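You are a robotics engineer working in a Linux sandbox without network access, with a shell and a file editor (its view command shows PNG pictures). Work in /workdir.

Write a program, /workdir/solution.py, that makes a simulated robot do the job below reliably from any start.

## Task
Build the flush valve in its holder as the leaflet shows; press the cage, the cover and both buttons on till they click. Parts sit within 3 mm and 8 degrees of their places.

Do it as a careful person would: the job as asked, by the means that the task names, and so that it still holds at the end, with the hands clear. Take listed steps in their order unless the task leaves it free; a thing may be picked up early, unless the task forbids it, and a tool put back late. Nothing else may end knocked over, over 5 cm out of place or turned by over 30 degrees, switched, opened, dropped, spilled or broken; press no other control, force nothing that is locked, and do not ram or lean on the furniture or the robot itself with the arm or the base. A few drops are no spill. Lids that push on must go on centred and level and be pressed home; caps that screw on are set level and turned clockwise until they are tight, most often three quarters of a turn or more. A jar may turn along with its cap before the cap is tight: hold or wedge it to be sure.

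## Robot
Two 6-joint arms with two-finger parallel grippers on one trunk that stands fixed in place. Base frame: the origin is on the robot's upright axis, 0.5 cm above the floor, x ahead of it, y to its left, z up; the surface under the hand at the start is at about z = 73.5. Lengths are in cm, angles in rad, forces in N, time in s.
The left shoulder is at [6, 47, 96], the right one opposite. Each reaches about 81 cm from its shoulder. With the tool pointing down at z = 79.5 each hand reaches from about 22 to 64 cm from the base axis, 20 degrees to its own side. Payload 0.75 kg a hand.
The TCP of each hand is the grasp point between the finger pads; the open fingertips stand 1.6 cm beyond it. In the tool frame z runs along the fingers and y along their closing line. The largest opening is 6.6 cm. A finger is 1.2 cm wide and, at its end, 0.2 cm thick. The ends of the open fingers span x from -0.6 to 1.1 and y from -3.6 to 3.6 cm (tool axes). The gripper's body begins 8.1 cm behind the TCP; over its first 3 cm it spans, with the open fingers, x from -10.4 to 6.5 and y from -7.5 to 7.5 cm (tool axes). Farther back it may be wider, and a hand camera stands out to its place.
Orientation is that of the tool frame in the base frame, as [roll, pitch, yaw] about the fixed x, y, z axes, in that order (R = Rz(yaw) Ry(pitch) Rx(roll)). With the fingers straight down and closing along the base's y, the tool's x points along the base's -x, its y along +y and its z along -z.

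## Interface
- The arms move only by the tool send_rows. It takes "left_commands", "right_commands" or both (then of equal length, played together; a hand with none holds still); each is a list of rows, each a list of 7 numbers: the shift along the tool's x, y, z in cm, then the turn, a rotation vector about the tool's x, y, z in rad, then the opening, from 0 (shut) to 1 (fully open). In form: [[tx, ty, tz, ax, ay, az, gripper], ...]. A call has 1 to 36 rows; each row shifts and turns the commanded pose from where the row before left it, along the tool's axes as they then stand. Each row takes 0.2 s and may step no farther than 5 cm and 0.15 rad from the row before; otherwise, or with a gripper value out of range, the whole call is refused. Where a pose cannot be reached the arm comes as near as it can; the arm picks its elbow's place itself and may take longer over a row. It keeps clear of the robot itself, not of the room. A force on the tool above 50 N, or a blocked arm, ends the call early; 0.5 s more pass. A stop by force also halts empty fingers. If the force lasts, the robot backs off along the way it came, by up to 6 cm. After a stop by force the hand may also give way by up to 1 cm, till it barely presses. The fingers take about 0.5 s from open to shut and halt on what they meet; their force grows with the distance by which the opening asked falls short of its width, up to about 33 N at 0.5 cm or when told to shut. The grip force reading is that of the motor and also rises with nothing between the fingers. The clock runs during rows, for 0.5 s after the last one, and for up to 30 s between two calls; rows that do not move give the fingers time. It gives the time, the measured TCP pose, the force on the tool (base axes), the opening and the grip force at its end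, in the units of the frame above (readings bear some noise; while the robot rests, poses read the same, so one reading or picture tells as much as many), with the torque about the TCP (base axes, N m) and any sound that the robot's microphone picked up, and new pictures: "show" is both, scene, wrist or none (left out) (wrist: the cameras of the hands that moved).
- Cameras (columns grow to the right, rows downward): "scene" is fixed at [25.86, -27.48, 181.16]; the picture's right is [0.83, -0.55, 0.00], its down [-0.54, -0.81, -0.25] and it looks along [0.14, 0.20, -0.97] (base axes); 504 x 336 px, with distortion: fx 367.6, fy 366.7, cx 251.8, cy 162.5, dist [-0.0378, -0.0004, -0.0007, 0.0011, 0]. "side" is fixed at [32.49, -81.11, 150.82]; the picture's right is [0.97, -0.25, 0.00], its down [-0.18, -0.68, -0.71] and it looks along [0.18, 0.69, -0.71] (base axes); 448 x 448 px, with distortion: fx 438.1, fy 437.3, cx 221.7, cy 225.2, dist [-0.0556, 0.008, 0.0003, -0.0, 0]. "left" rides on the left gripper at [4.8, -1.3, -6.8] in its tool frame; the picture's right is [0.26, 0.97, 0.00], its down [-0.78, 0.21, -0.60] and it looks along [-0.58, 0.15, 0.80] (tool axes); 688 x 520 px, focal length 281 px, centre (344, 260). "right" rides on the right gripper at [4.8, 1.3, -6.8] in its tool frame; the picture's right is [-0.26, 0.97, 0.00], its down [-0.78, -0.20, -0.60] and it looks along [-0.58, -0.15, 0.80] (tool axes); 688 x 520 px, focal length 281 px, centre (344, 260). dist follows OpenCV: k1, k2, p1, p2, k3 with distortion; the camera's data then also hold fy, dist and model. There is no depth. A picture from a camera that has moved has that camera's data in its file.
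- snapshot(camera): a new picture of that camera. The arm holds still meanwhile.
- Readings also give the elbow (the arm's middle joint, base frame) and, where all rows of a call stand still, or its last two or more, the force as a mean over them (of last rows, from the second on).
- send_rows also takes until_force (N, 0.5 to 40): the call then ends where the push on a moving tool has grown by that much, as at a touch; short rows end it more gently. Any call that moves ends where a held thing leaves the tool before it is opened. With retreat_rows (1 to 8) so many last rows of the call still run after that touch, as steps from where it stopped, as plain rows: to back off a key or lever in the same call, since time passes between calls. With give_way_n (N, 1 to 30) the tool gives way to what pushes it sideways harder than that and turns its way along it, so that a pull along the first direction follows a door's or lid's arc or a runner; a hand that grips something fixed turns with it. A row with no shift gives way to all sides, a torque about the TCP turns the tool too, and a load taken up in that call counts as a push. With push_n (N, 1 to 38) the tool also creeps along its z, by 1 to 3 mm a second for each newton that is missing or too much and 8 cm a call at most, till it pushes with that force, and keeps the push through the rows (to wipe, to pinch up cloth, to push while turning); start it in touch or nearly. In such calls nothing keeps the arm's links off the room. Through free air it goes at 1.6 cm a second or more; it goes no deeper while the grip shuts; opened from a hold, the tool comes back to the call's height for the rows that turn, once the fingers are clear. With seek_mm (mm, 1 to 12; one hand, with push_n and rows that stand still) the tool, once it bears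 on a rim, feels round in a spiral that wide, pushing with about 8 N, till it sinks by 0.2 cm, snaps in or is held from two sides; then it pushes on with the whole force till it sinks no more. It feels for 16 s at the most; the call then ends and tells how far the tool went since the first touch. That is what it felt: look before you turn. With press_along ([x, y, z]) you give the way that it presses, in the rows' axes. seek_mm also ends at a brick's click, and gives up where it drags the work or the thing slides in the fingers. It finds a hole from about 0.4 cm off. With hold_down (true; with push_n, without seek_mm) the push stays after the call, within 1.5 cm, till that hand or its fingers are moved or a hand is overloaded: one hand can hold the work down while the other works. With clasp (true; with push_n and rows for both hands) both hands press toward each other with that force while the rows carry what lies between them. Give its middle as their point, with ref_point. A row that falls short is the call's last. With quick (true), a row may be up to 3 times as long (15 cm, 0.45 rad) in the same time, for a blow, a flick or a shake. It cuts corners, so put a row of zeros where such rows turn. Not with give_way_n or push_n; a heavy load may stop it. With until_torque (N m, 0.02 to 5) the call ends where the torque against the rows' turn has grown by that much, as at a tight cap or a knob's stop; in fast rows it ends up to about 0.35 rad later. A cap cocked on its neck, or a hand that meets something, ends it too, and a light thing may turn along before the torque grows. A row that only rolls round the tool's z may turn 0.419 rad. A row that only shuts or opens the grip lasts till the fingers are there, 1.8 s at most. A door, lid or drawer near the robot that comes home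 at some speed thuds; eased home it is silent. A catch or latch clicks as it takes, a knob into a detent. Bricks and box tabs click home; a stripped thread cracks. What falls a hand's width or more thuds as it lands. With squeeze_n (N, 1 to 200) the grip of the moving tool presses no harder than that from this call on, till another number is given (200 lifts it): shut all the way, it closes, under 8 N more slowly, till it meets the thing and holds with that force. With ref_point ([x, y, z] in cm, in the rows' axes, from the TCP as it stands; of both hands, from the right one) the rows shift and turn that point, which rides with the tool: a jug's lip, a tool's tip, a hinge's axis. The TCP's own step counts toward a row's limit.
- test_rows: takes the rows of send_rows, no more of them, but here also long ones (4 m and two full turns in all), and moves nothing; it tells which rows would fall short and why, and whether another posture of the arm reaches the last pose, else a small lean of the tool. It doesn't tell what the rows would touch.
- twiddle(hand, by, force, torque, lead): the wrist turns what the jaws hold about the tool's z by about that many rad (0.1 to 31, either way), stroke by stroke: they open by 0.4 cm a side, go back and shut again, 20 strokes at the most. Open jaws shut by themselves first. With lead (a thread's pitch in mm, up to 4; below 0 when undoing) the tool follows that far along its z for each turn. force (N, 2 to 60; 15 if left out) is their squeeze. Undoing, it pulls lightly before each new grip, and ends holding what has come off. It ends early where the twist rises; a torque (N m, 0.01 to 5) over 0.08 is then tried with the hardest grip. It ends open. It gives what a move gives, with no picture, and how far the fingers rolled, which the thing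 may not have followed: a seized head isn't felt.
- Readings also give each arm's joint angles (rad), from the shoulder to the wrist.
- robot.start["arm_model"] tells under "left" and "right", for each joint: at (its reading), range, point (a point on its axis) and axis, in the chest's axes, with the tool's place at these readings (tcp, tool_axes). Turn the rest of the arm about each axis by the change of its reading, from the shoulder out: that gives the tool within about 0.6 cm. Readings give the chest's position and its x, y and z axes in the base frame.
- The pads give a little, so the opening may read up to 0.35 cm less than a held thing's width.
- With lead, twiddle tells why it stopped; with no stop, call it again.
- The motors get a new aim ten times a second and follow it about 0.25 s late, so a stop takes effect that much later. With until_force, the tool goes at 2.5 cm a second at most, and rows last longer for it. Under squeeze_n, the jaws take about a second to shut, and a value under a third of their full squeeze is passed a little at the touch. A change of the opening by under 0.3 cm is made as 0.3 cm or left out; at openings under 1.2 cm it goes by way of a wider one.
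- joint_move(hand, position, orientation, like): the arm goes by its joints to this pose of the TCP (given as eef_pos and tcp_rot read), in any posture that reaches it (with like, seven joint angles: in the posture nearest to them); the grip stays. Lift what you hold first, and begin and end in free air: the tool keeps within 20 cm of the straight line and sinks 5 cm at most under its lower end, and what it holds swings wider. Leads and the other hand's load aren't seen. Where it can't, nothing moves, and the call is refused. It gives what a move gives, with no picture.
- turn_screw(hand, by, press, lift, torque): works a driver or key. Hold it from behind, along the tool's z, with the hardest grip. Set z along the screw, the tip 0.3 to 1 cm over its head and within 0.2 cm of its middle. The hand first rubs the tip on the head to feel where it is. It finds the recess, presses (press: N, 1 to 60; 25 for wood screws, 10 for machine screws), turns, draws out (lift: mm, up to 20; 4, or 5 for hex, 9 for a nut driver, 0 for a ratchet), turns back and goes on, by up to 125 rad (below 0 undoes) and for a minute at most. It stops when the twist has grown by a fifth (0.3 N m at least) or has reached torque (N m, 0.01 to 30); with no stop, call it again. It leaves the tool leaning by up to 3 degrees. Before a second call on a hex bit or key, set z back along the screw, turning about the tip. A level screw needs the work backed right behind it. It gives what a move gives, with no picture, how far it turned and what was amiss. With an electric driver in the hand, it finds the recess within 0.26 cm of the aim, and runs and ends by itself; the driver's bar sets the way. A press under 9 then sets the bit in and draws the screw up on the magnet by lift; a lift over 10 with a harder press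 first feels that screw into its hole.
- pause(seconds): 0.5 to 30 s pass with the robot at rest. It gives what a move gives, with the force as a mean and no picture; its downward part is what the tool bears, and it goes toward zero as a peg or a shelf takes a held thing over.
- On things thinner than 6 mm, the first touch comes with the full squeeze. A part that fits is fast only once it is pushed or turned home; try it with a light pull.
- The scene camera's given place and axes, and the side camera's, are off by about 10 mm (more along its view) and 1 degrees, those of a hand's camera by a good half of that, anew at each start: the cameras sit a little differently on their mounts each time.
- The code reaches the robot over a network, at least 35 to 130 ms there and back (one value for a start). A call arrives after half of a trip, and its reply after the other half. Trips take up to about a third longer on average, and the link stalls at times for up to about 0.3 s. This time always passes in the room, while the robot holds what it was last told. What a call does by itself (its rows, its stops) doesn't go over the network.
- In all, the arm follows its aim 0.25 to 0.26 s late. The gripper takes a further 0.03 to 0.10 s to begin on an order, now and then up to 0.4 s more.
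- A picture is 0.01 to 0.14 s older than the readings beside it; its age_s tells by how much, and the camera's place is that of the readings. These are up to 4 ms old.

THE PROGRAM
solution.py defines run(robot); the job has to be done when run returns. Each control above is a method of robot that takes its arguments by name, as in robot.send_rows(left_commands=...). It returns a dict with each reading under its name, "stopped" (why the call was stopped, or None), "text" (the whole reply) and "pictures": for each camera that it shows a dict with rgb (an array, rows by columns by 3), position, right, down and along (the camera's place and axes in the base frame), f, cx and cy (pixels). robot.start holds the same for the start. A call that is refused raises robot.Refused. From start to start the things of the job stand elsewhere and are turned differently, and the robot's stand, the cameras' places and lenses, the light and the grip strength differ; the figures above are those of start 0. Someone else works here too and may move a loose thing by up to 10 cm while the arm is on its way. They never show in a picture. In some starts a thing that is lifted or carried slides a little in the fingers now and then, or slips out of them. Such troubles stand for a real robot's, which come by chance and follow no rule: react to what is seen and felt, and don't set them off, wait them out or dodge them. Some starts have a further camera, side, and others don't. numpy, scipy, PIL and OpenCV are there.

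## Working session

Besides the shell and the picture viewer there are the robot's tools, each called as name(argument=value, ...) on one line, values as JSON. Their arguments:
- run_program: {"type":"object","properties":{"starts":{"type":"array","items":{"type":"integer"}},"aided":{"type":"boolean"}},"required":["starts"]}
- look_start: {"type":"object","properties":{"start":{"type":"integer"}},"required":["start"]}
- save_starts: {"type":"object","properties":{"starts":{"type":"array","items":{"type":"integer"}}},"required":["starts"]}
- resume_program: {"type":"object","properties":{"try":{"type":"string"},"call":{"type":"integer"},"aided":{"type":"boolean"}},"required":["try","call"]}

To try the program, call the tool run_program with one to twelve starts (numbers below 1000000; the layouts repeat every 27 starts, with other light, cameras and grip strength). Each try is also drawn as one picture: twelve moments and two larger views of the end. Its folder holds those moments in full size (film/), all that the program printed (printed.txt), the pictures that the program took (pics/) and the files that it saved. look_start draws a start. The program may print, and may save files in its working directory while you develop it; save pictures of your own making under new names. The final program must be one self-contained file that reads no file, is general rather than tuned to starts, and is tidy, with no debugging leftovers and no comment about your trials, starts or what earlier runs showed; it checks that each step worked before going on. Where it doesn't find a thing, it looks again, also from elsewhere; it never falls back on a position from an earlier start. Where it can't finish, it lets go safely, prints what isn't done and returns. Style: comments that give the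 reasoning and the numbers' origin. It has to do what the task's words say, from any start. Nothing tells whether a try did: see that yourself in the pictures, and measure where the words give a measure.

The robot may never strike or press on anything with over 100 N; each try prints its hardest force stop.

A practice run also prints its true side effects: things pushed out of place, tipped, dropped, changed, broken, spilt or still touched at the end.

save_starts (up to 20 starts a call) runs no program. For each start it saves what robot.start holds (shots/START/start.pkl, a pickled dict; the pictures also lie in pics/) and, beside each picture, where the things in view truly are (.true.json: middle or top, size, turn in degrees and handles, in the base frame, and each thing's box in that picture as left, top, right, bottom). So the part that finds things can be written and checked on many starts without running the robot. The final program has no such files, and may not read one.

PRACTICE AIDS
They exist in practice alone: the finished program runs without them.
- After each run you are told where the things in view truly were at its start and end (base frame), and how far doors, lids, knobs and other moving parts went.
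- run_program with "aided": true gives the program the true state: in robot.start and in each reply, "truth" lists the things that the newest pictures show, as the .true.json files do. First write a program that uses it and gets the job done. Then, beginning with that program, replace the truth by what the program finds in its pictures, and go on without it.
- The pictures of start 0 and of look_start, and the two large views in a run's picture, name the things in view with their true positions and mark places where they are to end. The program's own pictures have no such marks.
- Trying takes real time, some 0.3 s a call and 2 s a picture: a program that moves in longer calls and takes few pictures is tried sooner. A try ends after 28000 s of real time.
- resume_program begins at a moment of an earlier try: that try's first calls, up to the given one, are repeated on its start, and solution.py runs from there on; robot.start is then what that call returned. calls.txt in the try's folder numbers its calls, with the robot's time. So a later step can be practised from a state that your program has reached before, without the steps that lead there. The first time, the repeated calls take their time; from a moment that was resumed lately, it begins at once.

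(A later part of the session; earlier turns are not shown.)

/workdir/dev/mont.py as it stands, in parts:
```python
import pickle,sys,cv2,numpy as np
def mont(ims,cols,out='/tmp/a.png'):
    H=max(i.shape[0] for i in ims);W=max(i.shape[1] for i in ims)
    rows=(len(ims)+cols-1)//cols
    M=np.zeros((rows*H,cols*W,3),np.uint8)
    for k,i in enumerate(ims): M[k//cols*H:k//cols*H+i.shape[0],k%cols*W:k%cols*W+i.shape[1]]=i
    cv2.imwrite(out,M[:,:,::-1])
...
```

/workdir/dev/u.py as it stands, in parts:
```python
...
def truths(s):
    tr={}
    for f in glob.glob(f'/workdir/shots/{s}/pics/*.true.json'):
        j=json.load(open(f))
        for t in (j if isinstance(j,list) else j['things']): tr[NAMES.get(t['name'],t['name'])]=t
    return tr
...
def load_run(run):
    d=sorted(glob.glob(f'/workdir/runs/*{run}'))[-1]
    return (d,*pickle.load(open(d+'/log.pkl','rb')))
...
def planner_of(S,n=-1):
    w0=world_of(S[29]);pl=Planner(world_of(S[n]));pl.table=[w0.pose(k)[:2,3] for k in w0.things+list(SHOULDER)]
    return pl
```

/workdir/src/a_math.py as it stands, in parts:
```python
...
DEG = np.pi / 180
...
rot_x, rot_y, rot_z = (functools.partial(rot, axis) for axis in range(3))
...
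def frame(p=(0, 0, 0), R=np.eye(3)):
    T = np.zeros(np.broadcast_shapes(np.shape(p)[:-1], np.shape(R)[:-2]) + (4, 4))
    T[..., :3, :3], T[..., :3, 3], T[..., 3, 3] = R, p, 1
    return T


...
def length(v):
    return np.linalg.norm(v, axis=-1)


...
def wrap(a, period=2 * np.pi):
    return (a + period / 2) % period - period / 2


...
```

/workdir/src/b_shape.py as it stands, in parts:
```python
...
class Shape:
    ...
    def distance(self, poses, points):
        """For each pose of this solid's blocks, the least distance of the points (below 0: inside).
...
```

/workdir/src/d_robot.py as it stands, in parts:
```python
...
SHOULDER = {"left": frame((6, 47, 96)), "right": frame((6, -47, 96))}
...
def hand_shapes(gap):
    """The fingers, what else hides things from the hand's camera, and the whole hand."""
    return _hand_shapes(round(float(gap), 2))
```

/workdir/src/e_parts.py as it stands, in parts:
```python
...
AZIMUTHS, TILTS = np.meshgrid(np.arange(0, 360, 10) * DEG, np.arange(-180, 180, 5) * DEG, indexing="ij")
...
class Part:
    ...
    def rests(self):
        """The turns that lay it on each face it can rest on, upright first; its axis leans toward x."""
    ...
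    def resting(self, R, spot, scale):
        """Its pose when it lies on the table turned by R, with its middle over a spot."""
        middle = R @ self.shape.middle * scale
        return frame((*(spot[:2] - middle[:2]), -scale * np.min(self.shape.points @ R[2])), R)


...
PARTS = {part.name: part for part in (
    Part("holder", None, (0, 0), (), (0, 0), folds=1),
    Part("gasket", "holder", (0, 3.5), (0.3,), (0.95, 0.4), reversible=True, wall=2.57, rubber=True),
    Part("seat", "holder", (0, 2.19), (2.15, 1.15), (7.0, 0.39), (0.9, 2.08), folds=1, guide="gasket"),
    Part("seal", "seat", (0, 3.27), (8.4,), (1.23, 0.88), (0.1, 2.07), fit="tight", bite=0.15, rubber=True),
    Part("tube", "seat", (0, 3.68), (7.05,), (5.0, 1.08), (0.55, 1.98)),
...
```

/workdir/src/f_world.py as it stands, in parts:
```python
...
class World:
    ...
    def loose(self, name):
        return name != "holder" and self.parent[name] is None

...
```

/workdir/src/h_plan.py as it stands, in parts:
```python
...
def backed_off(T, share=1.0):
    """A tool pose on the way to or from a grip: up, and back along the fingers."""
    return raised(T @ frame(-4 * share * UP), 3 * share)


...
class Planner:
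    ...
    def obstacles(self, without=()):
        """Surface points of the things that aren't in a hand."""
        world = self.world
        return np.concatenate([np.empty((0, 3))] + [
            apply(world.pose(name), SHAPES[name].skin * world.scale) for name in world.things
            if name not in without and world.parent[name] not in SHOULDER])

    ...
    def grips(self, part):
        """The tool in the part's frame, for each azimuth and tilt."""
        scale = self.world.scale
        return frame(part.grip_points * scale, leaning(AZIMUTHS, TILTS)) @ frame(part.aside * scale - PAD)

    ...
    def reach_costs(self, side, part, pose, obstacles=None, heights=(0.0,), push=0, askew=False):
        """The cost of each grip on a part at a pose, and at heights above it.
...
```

View /workdir/runs/036_start23/film.png

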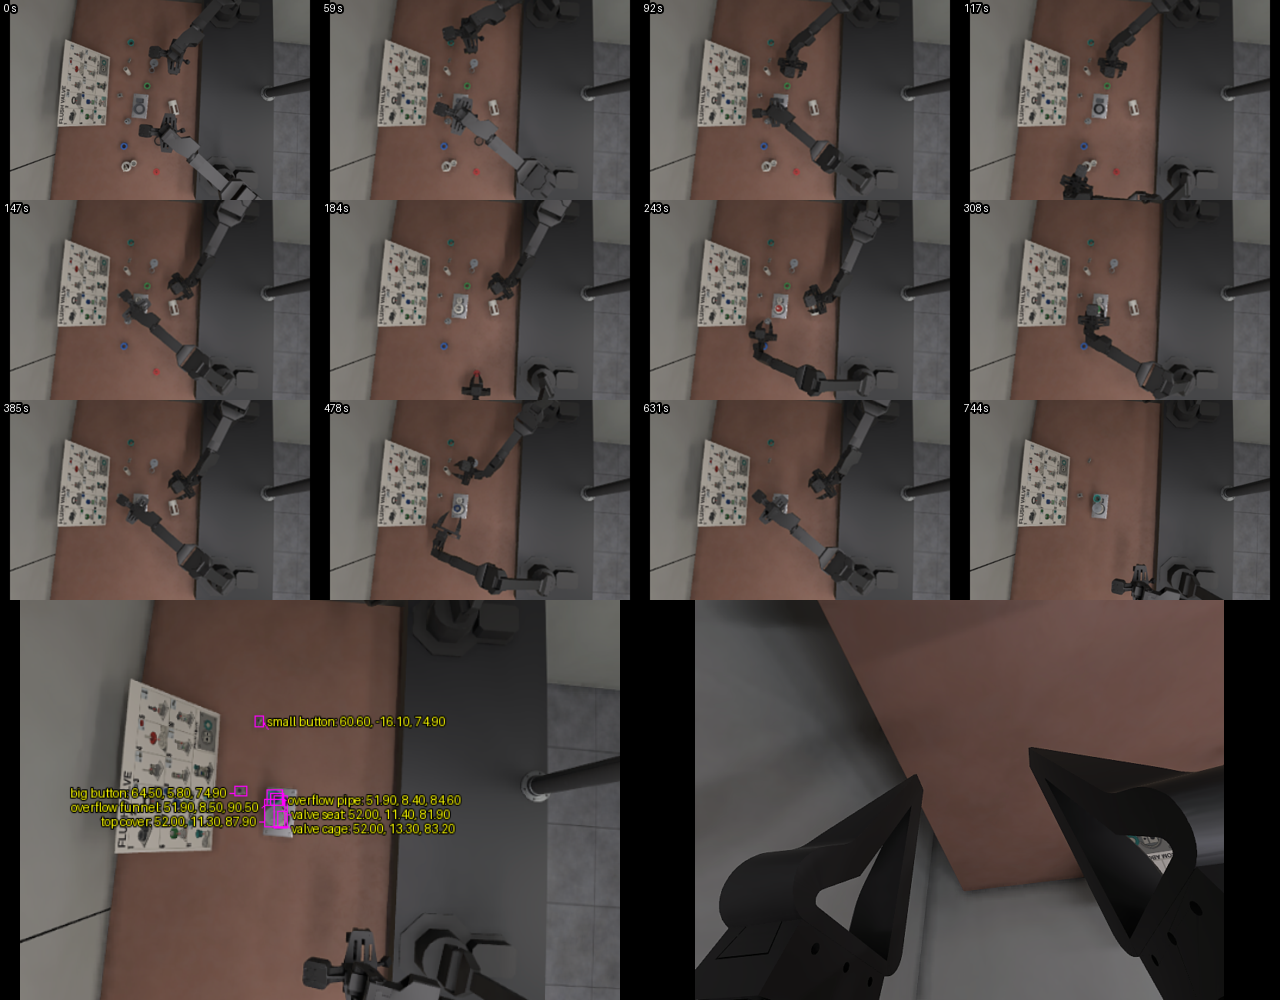

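```bash
cd /workdir && cat src/d_robot.py src/e_parts.py
```

```text
from c_view import *  #DEV


# ---------------------------------------------------------------------------
# The robot's build: link lengths and joint ranges as in its arm model, the
# hand as in its description and as its own camera shows it.
# ---------------------------------------------------------------------------
SHOULDER = {"left": frame((6, 47, 96)), "right": frame((6, -47, 96))}
OTHER = {"left": "right", "right": "left"}
UPPER_ARM, CRANK = np.hypot(5.955, 30), np.arctan2(5.955, 30)
FOREARM, HAND = 30.0, 19.97
JOINT_AXES = (2, 1, 1, 2, 1, 2)
# The elbow stays 20 degrees short of straight and the wrist 12 degrees, since
# a straight joint would let the arm choose another posture than the planned one.
LOWEST = np.array([-2.0, -1.7, CRANK + 20 * DEG, -2.95, 12 * DEG, -2.95])
HIGHEST = np.array([2.0, 1.2, 2.9, 2.95, 2.1, 2.95])
# A motor's aim may lie beyond these, up to the joint's true end.
AIM_RANGE = (-3.04, -1.8, CRANK + 4 * DEG, -3.04, 2 * DEG, -3.04), (3.04, 1.218, 3.1, 3.04, 2.19, 3.04)
# How hard each joint pulls toward its aim, in N cm per rad (from pressing on a fixed surface).
STIFFNESS = np.array([7600, 26500, 22700, 5000, 10500, 5000])
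# Push fits take up to about 28 N; the robot stops itself at 50 N.
HARDEST_PUSH = 36
WIDEST = 6.6
# The shoulders stand on a deck. The robot keeps its hands off this x and z of the
# deck's front edge, and this far from the shoulders' upright axes (found with test_rows).
DECK, COLUMN = (17.6, 83.2), 9.0
# The middle of the last square centimetre of a finger's pad, in the tool frame.
PAD = np.array([0.34, 0.0, 1.1])
# On the camera's side of the fingers: the corner of their tips, and the middle of their straight edges.
TIP, EDGE = np.array([0.836, 0.0, 1.6]), np.array([1.187, 0.0, -0.2])
# Midway between the two hands' cameras, in the tool frame.
LENS = (4.8, 0.0, -6.8)
DOWN = np.diag([-1.0, 1.0, -1.0])
BLACK = (25, 25, 25)
LINK = Shape(BLACK, blocks=[block((-3.5, 3.5), (-4, 4), (-3, 32))], spacing=1.5)


def joint_frames(q):
    """The frame after each of the six joints, from the shoulder; the last one is the tool's."""
    q = np.moveaxis(q, -1, 0)
    steps = [(0, rot_z(q[0])), (0, rot_y(q[1] + CRANK)), (UPPER_ARM, rot_y(q[2] - CRANK)),
             (FOREARM, rot_z(q[3])), (0, rot_y(q[4])), (HAND, rot_z(q[5]))]
    return list(itertools.accumulate((frame(reach * UP, R) for reach, R in steps), np.matmul))


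def tool_at(q):
    return joint_frames(q)[-1]


def joints_for(T):
    """The joint angles, elbow up, for a tool pose given from the shoulder."""
    wrist = T[..., :3, 3] - HAND * T[..., :3, 2]
    span = length(wrist)
    waist, pitch = np.arctan2(wrist[..., 1], wrist[..., 0]), np.arccos(wrist[..., 2] / span)
    upper, fore = (pitch + side * np.arccos(np.clip((a * a + span ** 2 - b * b) / (2 * a * span), -1, 1))
                   for side, a, b in ((-1, UPPER_ARM, FOREARM), (1, FOREARM, UPPER_ARM)))
    R = rot_y(-fore) @ rot_z(-waist) @ T[..., :3, :3]
    return np.stack([waist, upper - CRANK, fore - upper + CRANK, np.arctan2(R[..., 1, 2], R[..., 0, 2]),
                     tilt_of(R), np.arctan2(R[..., 2, 1], -R[..., 2, 0])], -1)


def levers(q):
    """The lever that the tool's weight has on each joint, signed like the rise it makes."""
    frames = joint_frames(q)
    return np.stack([np.cross(F[..., :3, axis], (frames[-1] - F)[..., :3, 3])[..., 2]
                     for F, axis in zip(frames, JOINT_AXES)], -1)


def jacobian(q):
    """The nudge of the tool, in its own axes, for a turn of each joint."""
    frames = joint_frames(q)
    back = inverse(frames[-1])
    return np.array([adjoint(back @ F)[:, 3 + axis] for F, axis in zip(frames, JOINT_AXES)]).T


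def strain(q):
    """How awkward a posture is: 0 when easy, about 1 for each joint at a limit, infinite beyond."""
    room = np.minimum(q - LOWEST, HIGHEST - q) / (np.array([10, 5, 25, 90, 25, 50]) * DEG)
    return np.where(room.min(-1) < 0, np.inf, np.sum(np.maximum(1 - room, 0) ** 2, -1))


def body_room(poses, shape):
    """How far a solid stays from the deck and the shoulders, for poses in the base frame."""
    room = np.full(len(poses), 9.0)
    near = (poses[:, 0, :3] @ shape.corners.T).min(1) + poses[:, 0, 3] < DECK[0] + 4
    x, y, z = (poses[near, :3, :3] @ shape.skin.T + poses[near, :3, 3:]).transpose(1, 0, 2)
    axis = SHOULDER["left"][:2, 3]
    room[near] = np.minimum(np.maximum(x - DECK[0], z - DECK[1]),
                            np.hypot(x - axis[0], np.abs(y) - axis[1]) - COLUMN).min(1)
    return room


def leaning(azimuth, tilt):
    """The tool's axes with a level closing line, the fingers tilted from straight down to an azimuth.

    With a positive tilt the hand's camera is underneath.
    """
    return rot_z(azimuth) @ rot_y(-tilt) @ DOWN


@functools.lru_cache(maxsize=None)
def _hand_shapes(gap):
    finger = block((-1.75, 1.694), (0.435, 2.126), (-2.8, 1.6), (-0.159, 0.836), (0, 0.166))
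    knuckle = block((-2.8, 2.6), (0.7, 3.1), (-8.1, -2.5), (-1.8, 1.8), (0.35, 2.6))
    fingers, knuckles = ([(b + (0, gap / 2, 0)) * (1, side, 1) for side in (1, -1)] for b in (finger, knuckle))
    rest = knuckles + [block((-3.5, 3.5), (-7.5, 7.5), (-11.5, -8.1)),    # rail
                       block((-3.5, 3.5), (-4, 4), (-22, -11.5)),         # motors
                       block((-11.1, -3.5), (-2.3, 2.3), (-14, -9.3))]    # bracket
    camera = block((3.3, 6.5), (-3, 3), (-9.5, -6.3))
    tips = Shape(BLACK, blocks=fingers, spacing=0.12)
    # The fingers' roots lie inside the knuckles, and show no edges.
    tips.creases = tips.creases[tips.points[:, 2] > -2.5]
    return tips, Shape(BLACK, blocks=rest, spacing=1.5), Shape(BLACK, blocks=fingers + rest + [camera], spacing=0.8)


def hand_shapes(gap):
    """The fingers, what else hides things from the hand's camera, and the whole hand."""
    return _hand_shapes(round(float(gap), 2))
from d_robot import *  #DEV


# ---------------------------------------------------------------------------
# The kit. The proportions were measured in close-up pictures; its actual size
# is one common scale that the program measures anew. Each part's frame has z
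# along the valve's axis, from the part's foot, and x toward the overflow pipe.
# ---------------------------------------------------------------------------
WHITE, GREY, CHROME = (190, 190, 182), (115, 115, 122), (120, 120, 115)
# Where along x the overflow pipe stands, and the cover's lugs for the big and the small button.
PIPE_X = 5.15
LUGS = (-0.94, 1.29)


def button(half_width, dot):
    """A box with a bevelled top. The dot on it and the pocket below stand proud, so that their edges count."""
    xs, ys = np.outer((half_width, 1.66), (-1, 1))
    bevel = np.array([0.07, -0.07])
    return Shape(CHROME, [(0, ring(0, dot, 1.3, 1.43))],
                 [block(xs, ys, (0, 1.29)), block(xs, ys, (1.29, 1.39), tuple(xs + bevel), tuple(ys + bevel)),
                  block((-0.46, 0.46), (-0.93, 0.93), (-0.001, 0.1))], spacing=0.15, shiny=True)


SHAPES = {
    "holder": Shape(
        (60, 60, 64), [(0, [(2.23, 0.6), (3.43, 0.6), (3.43, 3.65), (3.15, 3.65), (3.15, 3.33), (2.23, 3.33)])],
        [block((-5.61, 9.58), (-4.62, 4.62), (0, 0.6)), block((3.93, 6.47), (-2.15, 2.15), (0.6, 4.31))]
        + [block((4.3, 6.1), (1.72, 2.17), (4.31, 5.21), top_ys=(2.08, 2.17)) * (1, side, 1) for side in (1, -1)],
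        spacing=0.35, shiny=True),
    "gasket": Shape((28, 28, 28), [(0, ring(2.23, 2.97, 0, 0.8))]),
    "seat": Shape(
        WHITE,
        [(0, [(1.79, 0), (2.08, 0), (2.08, 2.19), (2.97, 2.19), (2.97, 2.59), (2.16, 2.59), (2.16, 3.06),
              (2.01, 3.23), (1.79, 3.23)]),
         (0, [(0, 2.61), (0.39, 2.61), (0.39, 11.45), (0.2, 11.67), (0, 11.67)]),
         (PIPE_X, [(0, 2.24), (1.68, 2.24), (1.68, 4.67), (1.33, 4.67), (1.33, 2.65), (0, 2.65)])],
        [block((2.74, 3.75), (-0.96, 0.96), (2.17, 3.27)), block((-0.1, 0.1), (-1.8, 1.8), (1.81, 2.61))]),
    "seal": Shape((150, 40, 35), [(0, [(0.45, 0), (2.07, 0), (2.07, 0.27), (0.88, 0.27), (0.88, 1.11),
                                       (0.78, 1.21), (0.45, 1.21)])]),
    "tube": Shape(GREY, [(0, [(0.95, 0), (1.98, 0), (1.98, 1.09), (1.08, 1.09), (1.08, 7.12), (0.94, 7.26),
                              (0.45, 7.26), (0.45, 1.0), (0.95, 1.0)])]),
    "green float": Shape((45, 120, 60), [(0, ring(1.14, 2.08, 0, 1.98, 0.13))]),
    "blue float": Shape((45, 85, 165), [(0, ring(1.14, 2.08, 0, 2.74, 0.13))]),
    "cage": Shape(
        WHITE, [(0, ring(2.23, 2.58, 0, 1.37)), (0, ring(2.23, 2.58, 6.14, 9.06))],
        [block((2.21, 2.50), (-0.60, 0.60), (1.27, 6.23), yaw=yaw * DEG) for yaw in (45, 135, 225, 315)]),
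    "pipe": Shape(WHITE, [(0, ring(1.08, 1.28, 0, 12.08))]),
    "cover": Shape(
        GREY,
        [(0, [(0, 0), (2.16, 0), (2.16, 0.69), (2.65, 0.69), (2.65, 1.47), (2.56, 1.59), (0, 1.59)]),
         (PIPE_X, ring(1.37, 1.72, 0.81, 1.59))],
        [block((2.30, 3.73), (-0.88, 0.88), (0.81, 1.56))]
        + [block((x - 0.31, x + 0.31), (-0.79, 0.79), (1.59, 2.28), (x - 0.20, x + 0.20)) for x in LUGS]),
    "funnel": Shape((35, 135, 130), [(0, [(1.40, 0), (1.56, 0), (1.56, 1.44), (2.07, 2.75), (1.81, 2.75),
                                          (1.29, 1.40), (1.08, 1.40), (1.08, 1.18), (1.40, 1.18)])]),
    "big button": button(1.15, 0.64),
    "small button": button(0.71, 0.34),
}

# Grips are tried from all these sides of a part and at all these tilts to its axis.
AZIMUTHS, TILTS = np.meshgrid(np.arange(0, 360, 10) * DEG, np.arange(-180, 180, 5) * DEG, indexing="ij")
# Fingers that are to press on a part's top are first lined up this high over it.
HOVER = 0.35


class Part:
    """What the leaflet and the part's shape say about handling it.

    host, place: the part that locates it, and where its origin lies in that part's frame.
    entries: heights above its place at which it meets a lead-in, from the top down.
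    guide: the part that it meets first, if that one may stand a little off its host's axis.
    grips: heights and half widths at which the pads take it from its head's side and from its foot's.
    half_length: a box's half width along y.
    wall: how far from its axis it is taken, if it is too soft to be taken across.
    fit: whether it is "loose", "tight" or "clicks"; bite: how deep in a lead-in it is sure to be in.
    top: the x and z at which it can be pressed from above, and half the fingers' gap for that.
    folds: how many times it looks the same in a turn (0: round); reversible: also upside down.
    """

    def __init__(self, name, host, place, entries, *grips, folds=0, reversible=False, fit="loose",
                 bite=0.45, wall=0.0, half_length=0.0, guide=None, rubber=False, top=None):
        self.name, self.shape, self.host, self.entries = name, SHAPES[name], host, entries
        self.place = np.array([place[0], 0.0, place[1]])
        heights, half_widths = (np.where(np.abs(TILTS) < 92 * DEG, *ends) for ends in zip(grips[0], grips[-1]))
        self.grip_points, self.boxy = np.multiply.outer(heights, UP), half_length > 0
        # Every second tilt takes the wall on the other side.
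        self.aside = np.outer((-1) ** np.arange(TILTS.shape[1]), (0, wall, 0))
        across_box = np.round(half_widths * np.abs(np.sin(AZIMUTHS)) + half_length * np.abs(np.cos(AZIMUTHS)), 2)
        self.half_widths = across_box if self.boxy else half_widths
        self.askew = self.boxy * np.round(np.abs(wrap(AZIMUTHS, 90 * DEG)), 2)
        self.folds, self.reversible, self.rubber, self.top = folds, reversible, rubber, top
        self.tight, self.clicks, self.bite = fit != "loose", fit == "clicks", bite
        # Lightly held rubber is pushed by the fingers' lowest corners, and cocks unless these lie on
        # its axis (at 45 degrees). Best of all, at 80 degrees, the fingers' edges lie flat on it.
        self.cocking = (rubber and self.tight) * ~np.isclose(TILTS, 80 * DEG) * (1.5 + 4 * np.abs(TILTS - 45 * DEG))
        # The point that has to meet the guide's axis.
        self.guide, self.nose = guide, np.array([PIPE_X * (guide == "pipe"), 0, 0])
        self.spins = np.linspace(0, 2 * np.pi, folds or 24, endpoint=False)
        # A mostly round part matches a picture fairly well at any of these turns from the true one.
        self.false_spins = frame(R=rot_z(np.arange(15, 360 // folds if folds and not self.boxy else 0, 15) * DEG))
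        # So does the long, smooth pipe at any of these shifts along itself.
        self.false_shifts = frame(np.outer(0.4 * np.arange(-6, 7) if name == "pipe" else (), UP))
        self.carrier = "holder" if host == "holder" else "seat"

    def turned_like(self, T, other):
        """The pose T, turned as near to another as leaves the part looking the same."""
        yaw = yaw_of(inverse(T) @ other)
        return T @ frame(R=rot_z(yaw - (wrap(yaw, 2 * np.pi / self.folds) if self.folds else 0)))

    def from_above(self):
        """A twin whose grips are ways to press it: with the tips on a solid top, with level edges across a ring."""
        x, z, half_gap = self.top
        twin = Part(self.name, self.host, self.place[::2], self.entries, (z + HOVER, half_gap))
        twin.grip_points[..., 0] = x
        point, tilts = (EDGE, [80]) if half_gap else (TIP, range(5, 50))
        twin.aside, twin.cocking = PAD - point, np.where(np.isin(np.round(TILTS / DEG), tilts), 0, np.inf)
        return twin

    def rests(self):
        """The turns that lay it on each face it can rest on, upright first; its axis leans toward x."""
        points = self.shape.points - self.shape.skin.mean(0)
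        faces = ConvexHull(points).equations
        downs = [-UP]
        for face in faces[np.argsort(-faces[:, 3])] if self.host else ():
            down = face[:3] * (1, 1, -1 if self.reversible and face[2] > 0 else 1)
            # It rests on a face of its hull if tipping it a little, whichever way, doesn't lower its middle.
            tipped = rot_z(np.arange(12) * 30 * DEG) @ rot_y(10 * DEG)[2] @ swing(UP, face[:3]).T
            stable = np.all((points @ tipped.T).max(0) > -face[3] - 0.02)
            alike = rot_z(np.linspace(0, 2 * np.pi, (self.folds or 36) + 1)) @ down
            if stable and np.max(alike @ np.transpose(downs)) < np.cos(15 * DEG):
                downs.append(down)
        turns = [swing(down, -UP) for down in downs]
        return [R if abs(R[2, 2]) > 0.999 else rot_z(-np.arctan2(R[1, 2], R[0, 2])) @ R for R in turns]

    def attitudes(self, step):
        """For each face that it can rest on, its turns at every step of yaw that makes it look different."""
        for rest in self.rests:
            folds = (self.folds or 360) if abs(rest[2, 2]) > 0.999 else 1 + self.reversible
            yield rot_z(np.arange(0, 2 * np.pi / folds - 1e-6, step)) @ rest

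    def resting(self, R, spot, scale):
        """Its pose when it lies on the table turned by R, with its middle over a spot."""
        middle = R @ self.shape.middle * scale
        return frame((*(spot[:2] - middle[:2]), -scale * np.min(self.shape.points @ R[2])), R)


# In the leaflet's order. Places and entries follow from stacking the shapes above; grips lie
# high enough for the fingers to clear the part's neighbours once it is home.
PARTS = {part.name: part for part in (
    Part("holder", None, (0, 0), (), (0, 0), folds=1),
    Part("gasket", "holder", (0, 3.5), (0.3,), (0.95, 0.4), reversible=True, wall=2.57, rubber=True),
    Part("seat", "holder", (0, 2.19), (2.15, 1.15), (7.0, 0.39), (0.9, 2.08), folds=1, guide="gasket"),
    Part("seal", "seat", (0, 3.27), (8.4,), (1.23, 0.88), (0.1, 2.07), fit="tight", bite=0.15, rubber=True),
    Part("tube", "seat", (0, 3.68), (7.05,), (5.0, 1.08), (0.55, 1.98)),
    Part("green float", "tube", (0, 1.12), (6.15,), (1.3, 2.08), reversible=True),
    Part("blue float", "tube", (0, 3.11), (4.15,), (1.8, 2.08), reversible=True),
    Part("cage", "seat", (0, 2.61), (6.9, 0.7), (7.7, 2.57), (0.7, 2.57), folds=4, fit="clicks",
         guide="blue float", top=(0, 9.06, 1.98)),
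    Part("pipe", "seat", (PIPE_X, 2.6), (2.07,), (7.5, 1.28), reversible=True, fit="tight", top=(0, 12.08, 0.83)),
    Part("cover", "cage", (0, 8.39), (2.87, 0.67), (1.4, 2.65), (1.0, 2.65), folds=1, fit="clicks",
         guide="pipe", top=(np.mean(LUGS), 1.59, 0)),
    Part("funnel", "pipe", (0, 10.92), (1.16,), (2.6, 2.08), (0.6, 1.56), top=(0, 2.75, 1.56)),
    Part("big button", "cover", (LUGS[0], 1.58), (0.68,), (1.0, 1.15), (0.45, 1.15), folds=2, fit="clicks",
         half_length=1.66, top=(0, 1.4, 0)),
    Part("small button", "cover", (LUGS[1], 1.58), (0.68,), (1.0, 0.71), (0.45, 0.71), folds=2, fit="clicks",
         half_length=1.66, top=(0, 1.4, 0)))}
```

```bash
cd /workdir && cat src/f_world.py src/j_scout.py
```

```text
from e_parts import *  #DEV


# ---------------------------------------------------------------------------
# What is believed about the room: one Kalman filter over the arms' errors, the
# cameras' mounts, the kit's scale and every part's pose. Its frame is the base
# frame lowered onto the table top.
# ---------------------------------------------------------------------------
# What is left of a tool's error once its arm's constant errors are known.
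PLAY = spread(0.05, 0.15 * DEG)


class World:
    """Named poses, each given in its parent's frame, and named numbers, with one covariance."""

    def __init__(self):
        self.value, self.parent, self.slot, self.prior = {}, dict.fromkeys(PARTS), {}, {}
        self.joints, self.gap = {}, {}
        self.missing, self.trust = set(PARTS), dict.fromkeys(PARTS, 1.0)
        # A click that is heard is put down to the part in work.
        self.in_work, self.clicked, self.handled = None, set(), set()
        self.cov = np.zeros((0, 0))
        self.put("scale", np.ones(1), np.eye(1) * 0.04 ** 2)
        # The description puts the table at about 73.5, give or take a centimetre or so.
        self.put("robot", frame(-73.5 * UP), spread((0, 0, 1.2), 0))
        for side, shoulder in SHOULDER.items():
            self.put(side + " shoulder", shoulder, spread((0.4, 0.3, 0.15), 0.3 * DEG), "robot")
            self.put(side + " offsets", np.zeros(6), spread(0.5 * DEG, 3 * DEG))
            self.put(side, frame(), PLAY, side + " shoulder")

    @property
    def scale(self):
        return self.value["scale"][0]

    @property
    def things(self):
        return [name for name in PARTS if name in self.value]

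    def loose(self, name):
        return name != "holder" and self.parent[name] is None

    def footing(self, part, T, shift, angle):
        """The doubt about a part on the table: it may be shifted, turned or rolled, but it touches.

        One that fell near the holder may also lie on its plate, 6 mm higher, or lean on it.
        """
        perched = part.name in self.handled and SHAPES["holder"].distance(
            self.pose("holder")[None], apply(T, part.shape.skin))[0] < 0.5
        lift, lean = (0.4, 10 * DEG) if perched else (0.02, 0.004)
        A = adjoint(inverse(T) @ frame(apply(T, part.shape.middle)))
        rolls = part.folds in (0, 4)
        return A @ spread((shift, shift, lift), (lean, lean, angle)) @ A.T + spread(0, UP * angle * rolls)

    def put(self, name, value, cov, parent=None):
        """Sets an unknown afresh, forgetting what was known of it."""
        if name not in self.slot:
            self.slot[name] = slice(len(self.cov), len(self.cov) + len(cov))
            self.cov = np.pad(self.cov, (0, len(cov)))
        self.value[name], self.parent[name], self.prior[name] = value, parent, cov
        self.loosen(name, cov, keep=0)

    def loosen(self, name, cov, keep=1.0):
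        slot = self.slot[name]
        self.cov[slot] *= keep
        self.cov[:, slot] *= keep
        self.cov[slot, slot] += cov

    def start_over(self):
        """Keeps all values, but is only twice as sure of each as when it was first set."""
        for name, cov in self.prior.items():
            self.loosen(name, cov / 4, keep=0)

    def read_arm(self, side, q, gap):
        """Takes new readings; the play is a new one once the joints have turned by some 15 degrees."""
        keep = np.exp(-length(q - self.joints.get(side, q)) / 0.25)
        self.value[side] = nudge(keep * offset(frame(), self.value[side]))
        self.loosen(side, (1 - keep ** 2) * PLAY, keep)
        self.joints[side], self.gap[side] = q, gap

    def locate(self, name):
        """A frame's pose, and how it is nudged by a change of each unknown."""
        if name is None:
            return frame(), np.zeros((6, len(self.cov)))
        T, J = self.locate(self.parent[name])
        if name in SHOULDER:
            q = self.joints[name] + self.value[name + " offsets"]
            T, J = T @ tool_at(q), adjoint(inverse(tool_at(q))) @ J
            J[:, self.slot[name + " offsets"]] += jacobian(q)
        J = adjoint(inverse(self.value[name])) @ J
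        J[:, self.slot[name]] += np.eye(6)
        return T @ self.value[name], J

    def pose(self, name):
        return self.locate(name)[0]

    def hand_over(self, name, parent):
        """Lets a thing ride on another parent from now on, where it is."""
        (T, J), (P, K) = self.locate(name), self.locate(parent)
        self.value[name], self.parent[name] = inverse(P) @ T, parent
        change = np.eye(len(self.cov))
        change[self.slot[name]] = J - adjoint(inverse(T) @ P) @ K
        self.cov = change @ self.cov @ change.T

    def relabel(self, name, motion):
        """Swaps a part's frame for another in which the part looks the same."""
        self.value[name] = self.value[name] @ motion
        slot, A = self.slot[name], adjoint(inverse(motion))
        self.cov[slot] = A @ self.cov[slot]
        self.cov[:, slot] = self.cov[:, slot] @ A.T

    def seen_from(self, camera, name):
        """A thing's pose in a camera, and how a Fit's seven unknowns depend on those of the filter."""
        (T, J), (C, K) = self.locate(name), self.locate(camera)
        J = np.r_[J - adjoint(inverse(T) @ C) @ K, np.zeros((1, len(self.cov)))]
        J[6, self.slot["scale"]] = name not in SHOULDER
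        return inverse(C) @ T, J

    def learn(self, J, fit):
        reach = self.cov @ J.T
        change = reach @ fit.pull
        self.cov -= reach @ np.linalg.solve(np.eye(7) + fit.information @ (J @ reach + fit.slack),
                                            fit.information) @ reach.T
        self.cov = (self.cov + self.cov.T) / 2
        # The filter is linear: correcting an arm by an angle leaves errors of about its square, 40 cm out.
        bend = sum(np.sum(change[self.slot[side + " offsets"]] ** 2) for side in SHOULDER)
        for name, value in self.value.items():
            step = change[self.slot[name]]
            self.value[name] = value @ nudge(step) if value.ndim == 2 else value + step
            if value.ndim == 2 and self.parent[name] in (None, "robot"):
                self.loosen(name, spread(40 * bend, bend))

    def tool_at(self, side, q):
        """Where the tool truly is when the joints read q."""
        return self.pose(side + " shoulder") @ tool_at(q + self.value[side + " offsets"]) @ self.value[side]

    def joints_for(self, side, T):
        """What the joints read when the tool truly is at T."""
        T = inverse(self.pose(side + " shoulder")) @ T @ inverse(self.value[side])
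        return joints_for(T) - self.value[side + " offsets"]

    def solids(self):
        """Everything that can hide something, by name: shape, pose and scale."""
        found = {name: (SHAPES[name], self.pose(name), self.scale) for name in self.things}
        for side, q in self.joints.items():
            fingers, rest, _ = hand_shapes(self.gap[side])
            links = self.pose(side + " shoulder") @ np.array(joint_frames(q))
            found.update({side: (fingers, self.pose(side), 1), side + " hand": (rest, self.pose(side), 1),
                          side + " upper arm": (LINK, links[1], 1), side + " forearm": (LINK, links[2], 1)})
        return found
from i_arm import *  #DEV


# ---------------------------------------------------------------------------
# Finding the parts with the hands' cameras.
# ---------------------------------------------------------------------------
# Tool places 30 cm over the table (x, and y to the arm's own side) with the azimuth toward
# the middle and the tilt, in degrees. The first four cover what an arm can reach, and
# differ enough in posture to tell its joints' errors apart.
LOOKOUTS = ((33, 17, 48, 25), (36, 38, -8, 14), (48, 16, 15, 15), (25, 24, 5, 0),
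            (50, 40, 75, 20), (27, 46, 5, -8), (26, 8, 75, 0), (53, 44, -5, 15))


class Scout:
    def __init__(self, world, planner, arms):
        self.world, self.planner, self.arms = world, planner, arms

    def lookouts(self, rows):
        for x, y, azimuth, tilt in rows:
            for side, arm in self.arms.items():
                outward = np.sign(SHOULDER[side][1, 3])
                yield arm, frame((x, outward * y, 30), leaning(-outward * azimuth * DEG, tilt * DEG))

    def survey(self, start):
        """Finds the parts and, from how they shift between the views, the errors of arms and cameras."""
        world = self.world
        sights = [Sight(world, Picture(start["pictures"][side]), side) for side in SHOULDER]
        for sight in sights:
            sight.read(search=True, fingers=True)
        for arm, T in self.lookouts(LOOKOUTS[:4]):
            # The fingers show how the camera is mounted, best at more than one opening.
            arm.opening = 0.4 if len(sights) < 4 else 1.0
            with contextlib.suppress(Setback):
                arm.move_to(T)
            sights.append(arm.look(search=True, fingers=True))
        # The first pictures were read with arms that were some degrees off, so all are read again;
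        # first those with half-open fingers, whose outline is the hardest to mistake.
        for search in (True, False):
            world.start_over()
            for sight in sights[2:] + sights[:2]:
                sight.again().read(search, fingers=True)
        self.planner.table = [world.pose(name)[:2, 3] for name in world.things + list(SHOULDER)]

    def closer(self, point, distance=28):
        """Views of a spot on the table from each arm that can give one, the nearer arm first."""
        for side in sorted(SHOULDER, key=lambda s: length(SHOULDER[s][:3, 3] - point)):
            T = self.planner.vantage(side, point * (1, 1, 0), BESIDE_FINGERS, (distance, distance + 6), (10, 0, 20, 30))
            if T is not None:
                yield self.arms[side], T

    def viewpoints(self, names, riddles):
        """Round where the parts last were, then over the whole table, then at what was left unexplained most often.

        Each view comes with whether it is a close one.
        """
        world = self.world
        for name in names & set(world.things):
            yield from zip(self.closer(world.pose(name)[:3, 3]), itertools.repeat(True))
        yield from zip(self.lookouts(LOOKOUTS[::-1]), itertools.repeat(False))
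        known = [apply(world.pose(name), SHAPES[name].middle) for name in set(world.things) - world.missing]
        spots = np.reshape([spot for spot in riddles if all(length((spot - p)[:2]) > 2 for p in known)], (-1, 3))
        for _ in range(6):
            if len(spots):
                near = length(spots[:, None] - spots) < 5
                near = near[near.sum(1).argmax()]
                yield from zip(self.closer(spots[near].mean(0)), itertools.repeat(True))
                spots = spots[~near]

    def find(self, names):
        """Looks from one place after another until none of these parts is missing; tells whether so."""
        riddles = []
        for (arm, T), close in self.viewpoints(names & self.world.missing, riddles):
            if not names & self.world.missing:
                break
            with contextlib.suppress(Setback):
                arm.opening = 1.0
                arm.move_to(T)
                sight = arm.look(search=True)
                if close:
                    sight.search(close)
                riddles += sight.riddles
        return not names & self.world.missing
```

```bash
cd /workdir && cat > dev/syn.py <<'E'
from u import *
import copy
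_S=load_run('035_start324')[1]
def scene(work,holder,yaw=-90,keep=()):
    """world just before the part `work` is begun, all later parts removed"""
    s=next(s for s in _S if s['before'].get('in_work')==work)
    pl=planner_of(_S,s['n']);w=pl.world
    w.value['holder']=frame((*holder,0),rot_z(yaw*DEG))
    for n in PARTS:
        if w.loose(n) and n!=work and n not in keep: del w.value[n]
    return pl
def lay(pl,name,xy,yaw,rest=0):
    p=PARTS[name];T=p.resting(rot_z(yaw*DEG)@p.rests[rest],np.array(xy,float),pl.world.scale);pl.world.value[name]=T;return T
E
cat > /tmp/a.py <<'E'
from syn import *
for holder,xy,yaw in (((52,13.4),(64.5,5.8),-73),((47.4,9.7),(19.6,-10.5),141)):
  pl=scene('big button',holder);w=pl.world;part=PARTS['big button']
  T=lay(pl,part.name,xy,yaw);ob=pl.obstacles((part.name,))
  for side in SHOULDER:
    for lab,c in (('free',pl.reach_costs(side,part,T,askew=True)),('obst',pl.reach_costs(side,part,T,ob,askew=True))):
        ok=np.isfinite(c);print(side,lab,ok.sum(),c.min())
        if lab=='free':
            tools=T@pl.grips(part);hand=hand_shapes(5.2)[2]
            for i in np.flatnonzero(ok.any(1)):
                print('  az',round(wrap(AZIMUTHS[i,0]+yaw*DEG)/DEG),'askew',part.askew[i,0],'tilts',np.round(TILTS[i,ok[i]]/DEG)[[0,-1]],'room',np.round(hand.distance(tools[i,ok[i]],ob),1), np.round(hand.distance(backed_off(tools[i,ok[i]]),ob),1).max())
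E
dev/py /tmp/a.py
```

```text
left free 2 5.887690245757236
  az -43 askew 0.52 tilts [50. 50.] room [-3.4] -2.2
  az -33 askew 0.7 tilts [50. 50.] room [-3.5] -2.5
left obst 0 inf
right free 0 inf
right obst 0 inf
left free 8 4.156998094754351
  az -149 askew 0.35 tilts [35. 45.] room [10.8  9.1  8. ] 11.9
  az -139 askew 0.17 tilts [45. 50.] room [7.5 7.2] 6.7
  az 31 askew 0.35 tilts [-40. -35.] room [8.2 8.8] 7.1
  az 41 askew 0.17 tilts [-40. -40.] room [7.5] 6.2
left obst 8 4.156998094754351
right free 71 3.7894157650114106
  az 151 askew 0.17 tilts [40. 50.] room [12.  11.6 11.2] 12.8
  az 161 askew 0.35 tilts [25. 50.] room [11.6 11.4 10.9 10.8  9.8  9.2] 11.3
  az 171 askew 0.52 tilts [15. 50.] room [13.6 12.4 11.7 10.8 10.6 10.5 10.2  9.9] 14.1
  az -179 askew 0.7 tilts [10. 50.] room [16.3 14.3 13.5 12.6 10.4  9.   8.5  8.7  8.8] 16.9
  az -169 askew 0.7 tilts [15. 50.] room [16.4 15.  14.  12.2  9.6  8.1  7.1  6.7] 17.1
  az -159 askew 0.52 tilts [25. 50.] room [14.7 13.3 10.6  8.9  7.9  7.5] 14.1
  az -149 askew 0.35 tilts [35. 50.] room [10.8  9.1  8.   7.7] 11.9
  az -139 askew 0.17 tilts [45. 50.] room [7.5 7.2] 6.7
  az -29 askew 0.17 tilts [-40. -30.] room [12.  12.4 12.8] 12.8
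  az -19 askew 0.35 tilts [-40. -25.] room [ 8.9 10.1 11.  11.1] 11.3
  az -9 askew 0.52 tilts [-40. -25.] room [ 9.9 10.6 10.8 11.3] 10.7
  az 1 askew 0.7 tilts [-40. -30.] room [7.7 7.9 8.9] 10.2
  az 11 askew 0.7 tilts [-40. -25.] room [7.1 7.9 8.4 9. ] 7.7
  az 21 askew 0.52 tilts [-40. -30.] room [8.  8.6 9.3] 7.7
  az 31 askew 0.35 tilts [-40. -30.] room [8.2 8.8 9.5] 7.8
  az 41 askew 0.17 tilts [-40. -40.] room [7.5] 6.2
right obst 71 3.7894157650114106
```

```bash
cd /workdir && ls shots | tr '\n' ' '; ls runs/036_start23; ls runs/036_start23/pics | head -5; python3 - <<'E'
import pickle
s=pickle.load(open('/workdir/shots/0/start.pkl','rb'))
print([j['range'] for j in s['arm_model']['left']['joints']] if 'joints' in s['arm_model']['left'] else s['arm_model']['left'])
E
```

```text
0 1 10 11 12 13 2 3 4 5 6 7 8 9 calls.txt
film
film.png
pics
printed.txt
solution.py
000_left.json
000_left.png
000_right.json
000_right.png
000_scene.json
{'at': [1.05802, 0.32219, 0.0, 1.07914, 0.0007, 1.76418, 1.05418], 'range': [[-3.05433, 3.05433], [-1.81514, 1.22173], [0.0, 0.0], [0.03491, 3.10669], [-3.05433, 3.05433], [-1.8326, 2.19911], [-3.05433, 3.05433]], 'point': [[6.0, 47.0, -4.8], [6.0, 47.0, 0.0], [6.0, 47.0, 0.0], [13.43, 33.8, 26.57], [23.1, 16.62, 29.95], [27.94, 8.03, 31.63], [27.81, 8.25, 21.16]], 'axis': [[0.0, 0.0, -1.0], [0.8714, 0.4906, 0.0], [0.0, 0.0, 0.0], [0.8714, 0.4906, 0.0], [-0.4835, 0.8589, -0.1687], [0.8715, 0.4905, -0.0007], [0.0122, -0.0204, 0.9997]], 'slides': [False, False, False, False, False, False, False], 'tcp': [27.7, 8.44, 11.66], 'tool_axes': [[-0.9999, 0.0031, 0.0115], [0.0034, 0.9998, 0.0204], [-0.0115, 0.0204, -0.9997]]}
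```

save_starts(starts=[14,15,16,17,18,19,20,21,22,23,24,25])

```text
shots/14: start.pkl, pics/000_scene.true.json, pics/000_right.true.json, pics/000_left.true.json, pics/000_side.true.json
shots/15: start.pkl, pics/000_scene.true.json, pics/000_right.true.json, pics/000_left.true.json, pics/000_side.true.json
shots/16: start.pkl, pics/000_scene.true.json, pics/000_right.true.json, pics/000_left.true.json, pics/000_side.true.json
shots/17: start.pkl, pics/000_scene.true.json, pics/000_right.true.json, pics/000_left.true.json, pics/000_side.true.json
shots/18: start.pkl, pics/000_scene.true.json, pics/000_right.true.json, pics/000_left.true.json, pics/000_side.true.json
shots/19: start.pkl, pics/000_scene.true.json, pics/000_right.true.json, pics/000_left.true.json, pics/000_side.true.json
shots/20: start.pkl, pics/000_scene.true.json, pics/000_right.true.json, pics/000_left.true.json, pics/000_side.true.json
shots/21: start.pkl, pics/000_scene.true.json, pics/000_right.true.json, pics/000_left.true.json, pics/000_side.true.json
shots/22: start.pkl, pics/000_scene.true.json, pics/000_right.true.json, pics/000_left.true.json, pics/000_side.true.json
shots/23: start.pkl, pics/000_scene.true.json, pics/000_right.true.json, pics/000_left.true.json, pics/000_side.true.json
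shots/24: start.pkl, pics/000_scene.true.json, pics/000_right.true.json, pics/000_left.true.json, pics/000_side.true.json
shots/25: start.pkl, pics/000_scene.true.json, pics/000_right.true.json, pics/000_left.true.json, pics/000_side.true.json
```

```bash
cd /workdir && cat > /tmp/a.py <<'E'
from u import *
R=[];im=np.full((700,1200,3),255,np.uint8)
px=lambda p:(int(600-p[1]*8),int(700-p[0]*8))
for s in range(26):
    tr=truths(s)
    if s==0: print(list(tr), tr.get('valve leaflet'))
    for n,t in tr.items():
        if n in PARTS:
            c=np.array(t['centre']);R.append((min(length((S[:3,3]-c)[:2]) for S in SHOULDER.values()),s,n,c[:2]))
            cv2.putText(im,str(list(PARTS).index(n)),px(c),0,.4,(0,0,0))
R.sort(key=lambda r:-r[0])
for r in R[:22]: print(round(r[0],1),*r[1:])
print(len(R),sorted((r[3][0],r[1],r[2]) for r in R)[:6])
for S in SHOULDER.values():
    for r in (60,73): cv2.circle(im,px(S[:3,3]),r*8,(0,0,255))
cv2.imwrite('/tmp/a.png',im)
E
dev/py /tmp/a.py
```

```text
['gasket', 'seat', 'seal', 'tube', 'green float', 'blue float', 'pipe', 'funnel', 'cage', 'cover', 'big button', 'small button'] None
73.0 21 green float [77.7 33.4]
72.2 5 small button [63.7 -3.6]
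71.9 3 small button [64.3 -5. ]
71.8 22 seal [65.7 -7.2]
71.6 3 cage [62.7  3.3]
71.6 23 big button [64.5  5.8]
71.3 8 funnel [63.8 -5.2]
70.8 11 seal [66.8 10.7]
70.7 21 cage [62.9 -5.1]
70.3 10 funnel [58.9  0.7]
70.0 12 seal [64.7  8.8]
69.9 5 pipe [ 66.3 -11.6]
69.2 18 green float [64.   9.2]
68.5 1 cage [56.7 -0.9]
68.4 24 tube [60.6  5.8]
68.4 16 pipe [ 67.5 -17.1]
68.1 20 seal [61.5 -7.5]
68.0 17 cage [ 71.9 -30.1]
67.8 13 tube [60.3  6.4]
67.4 22 small button [59.9 -6.5]
66.9 9 small button [ 62.5 -11.2]
66.8 23 pipe [60.3 -8.1]
312 [(np.float64(19.6), 14, 'big button'), (np.float64(21.2), 0, 'seal'), (np.float64(25.1), 5, 'cover'), (np.float64(27.1), 4, 'gasket'), (np.float64(27.1), 6, 'cover'), (np.float64(27.2), 9, 'funnel')]
```

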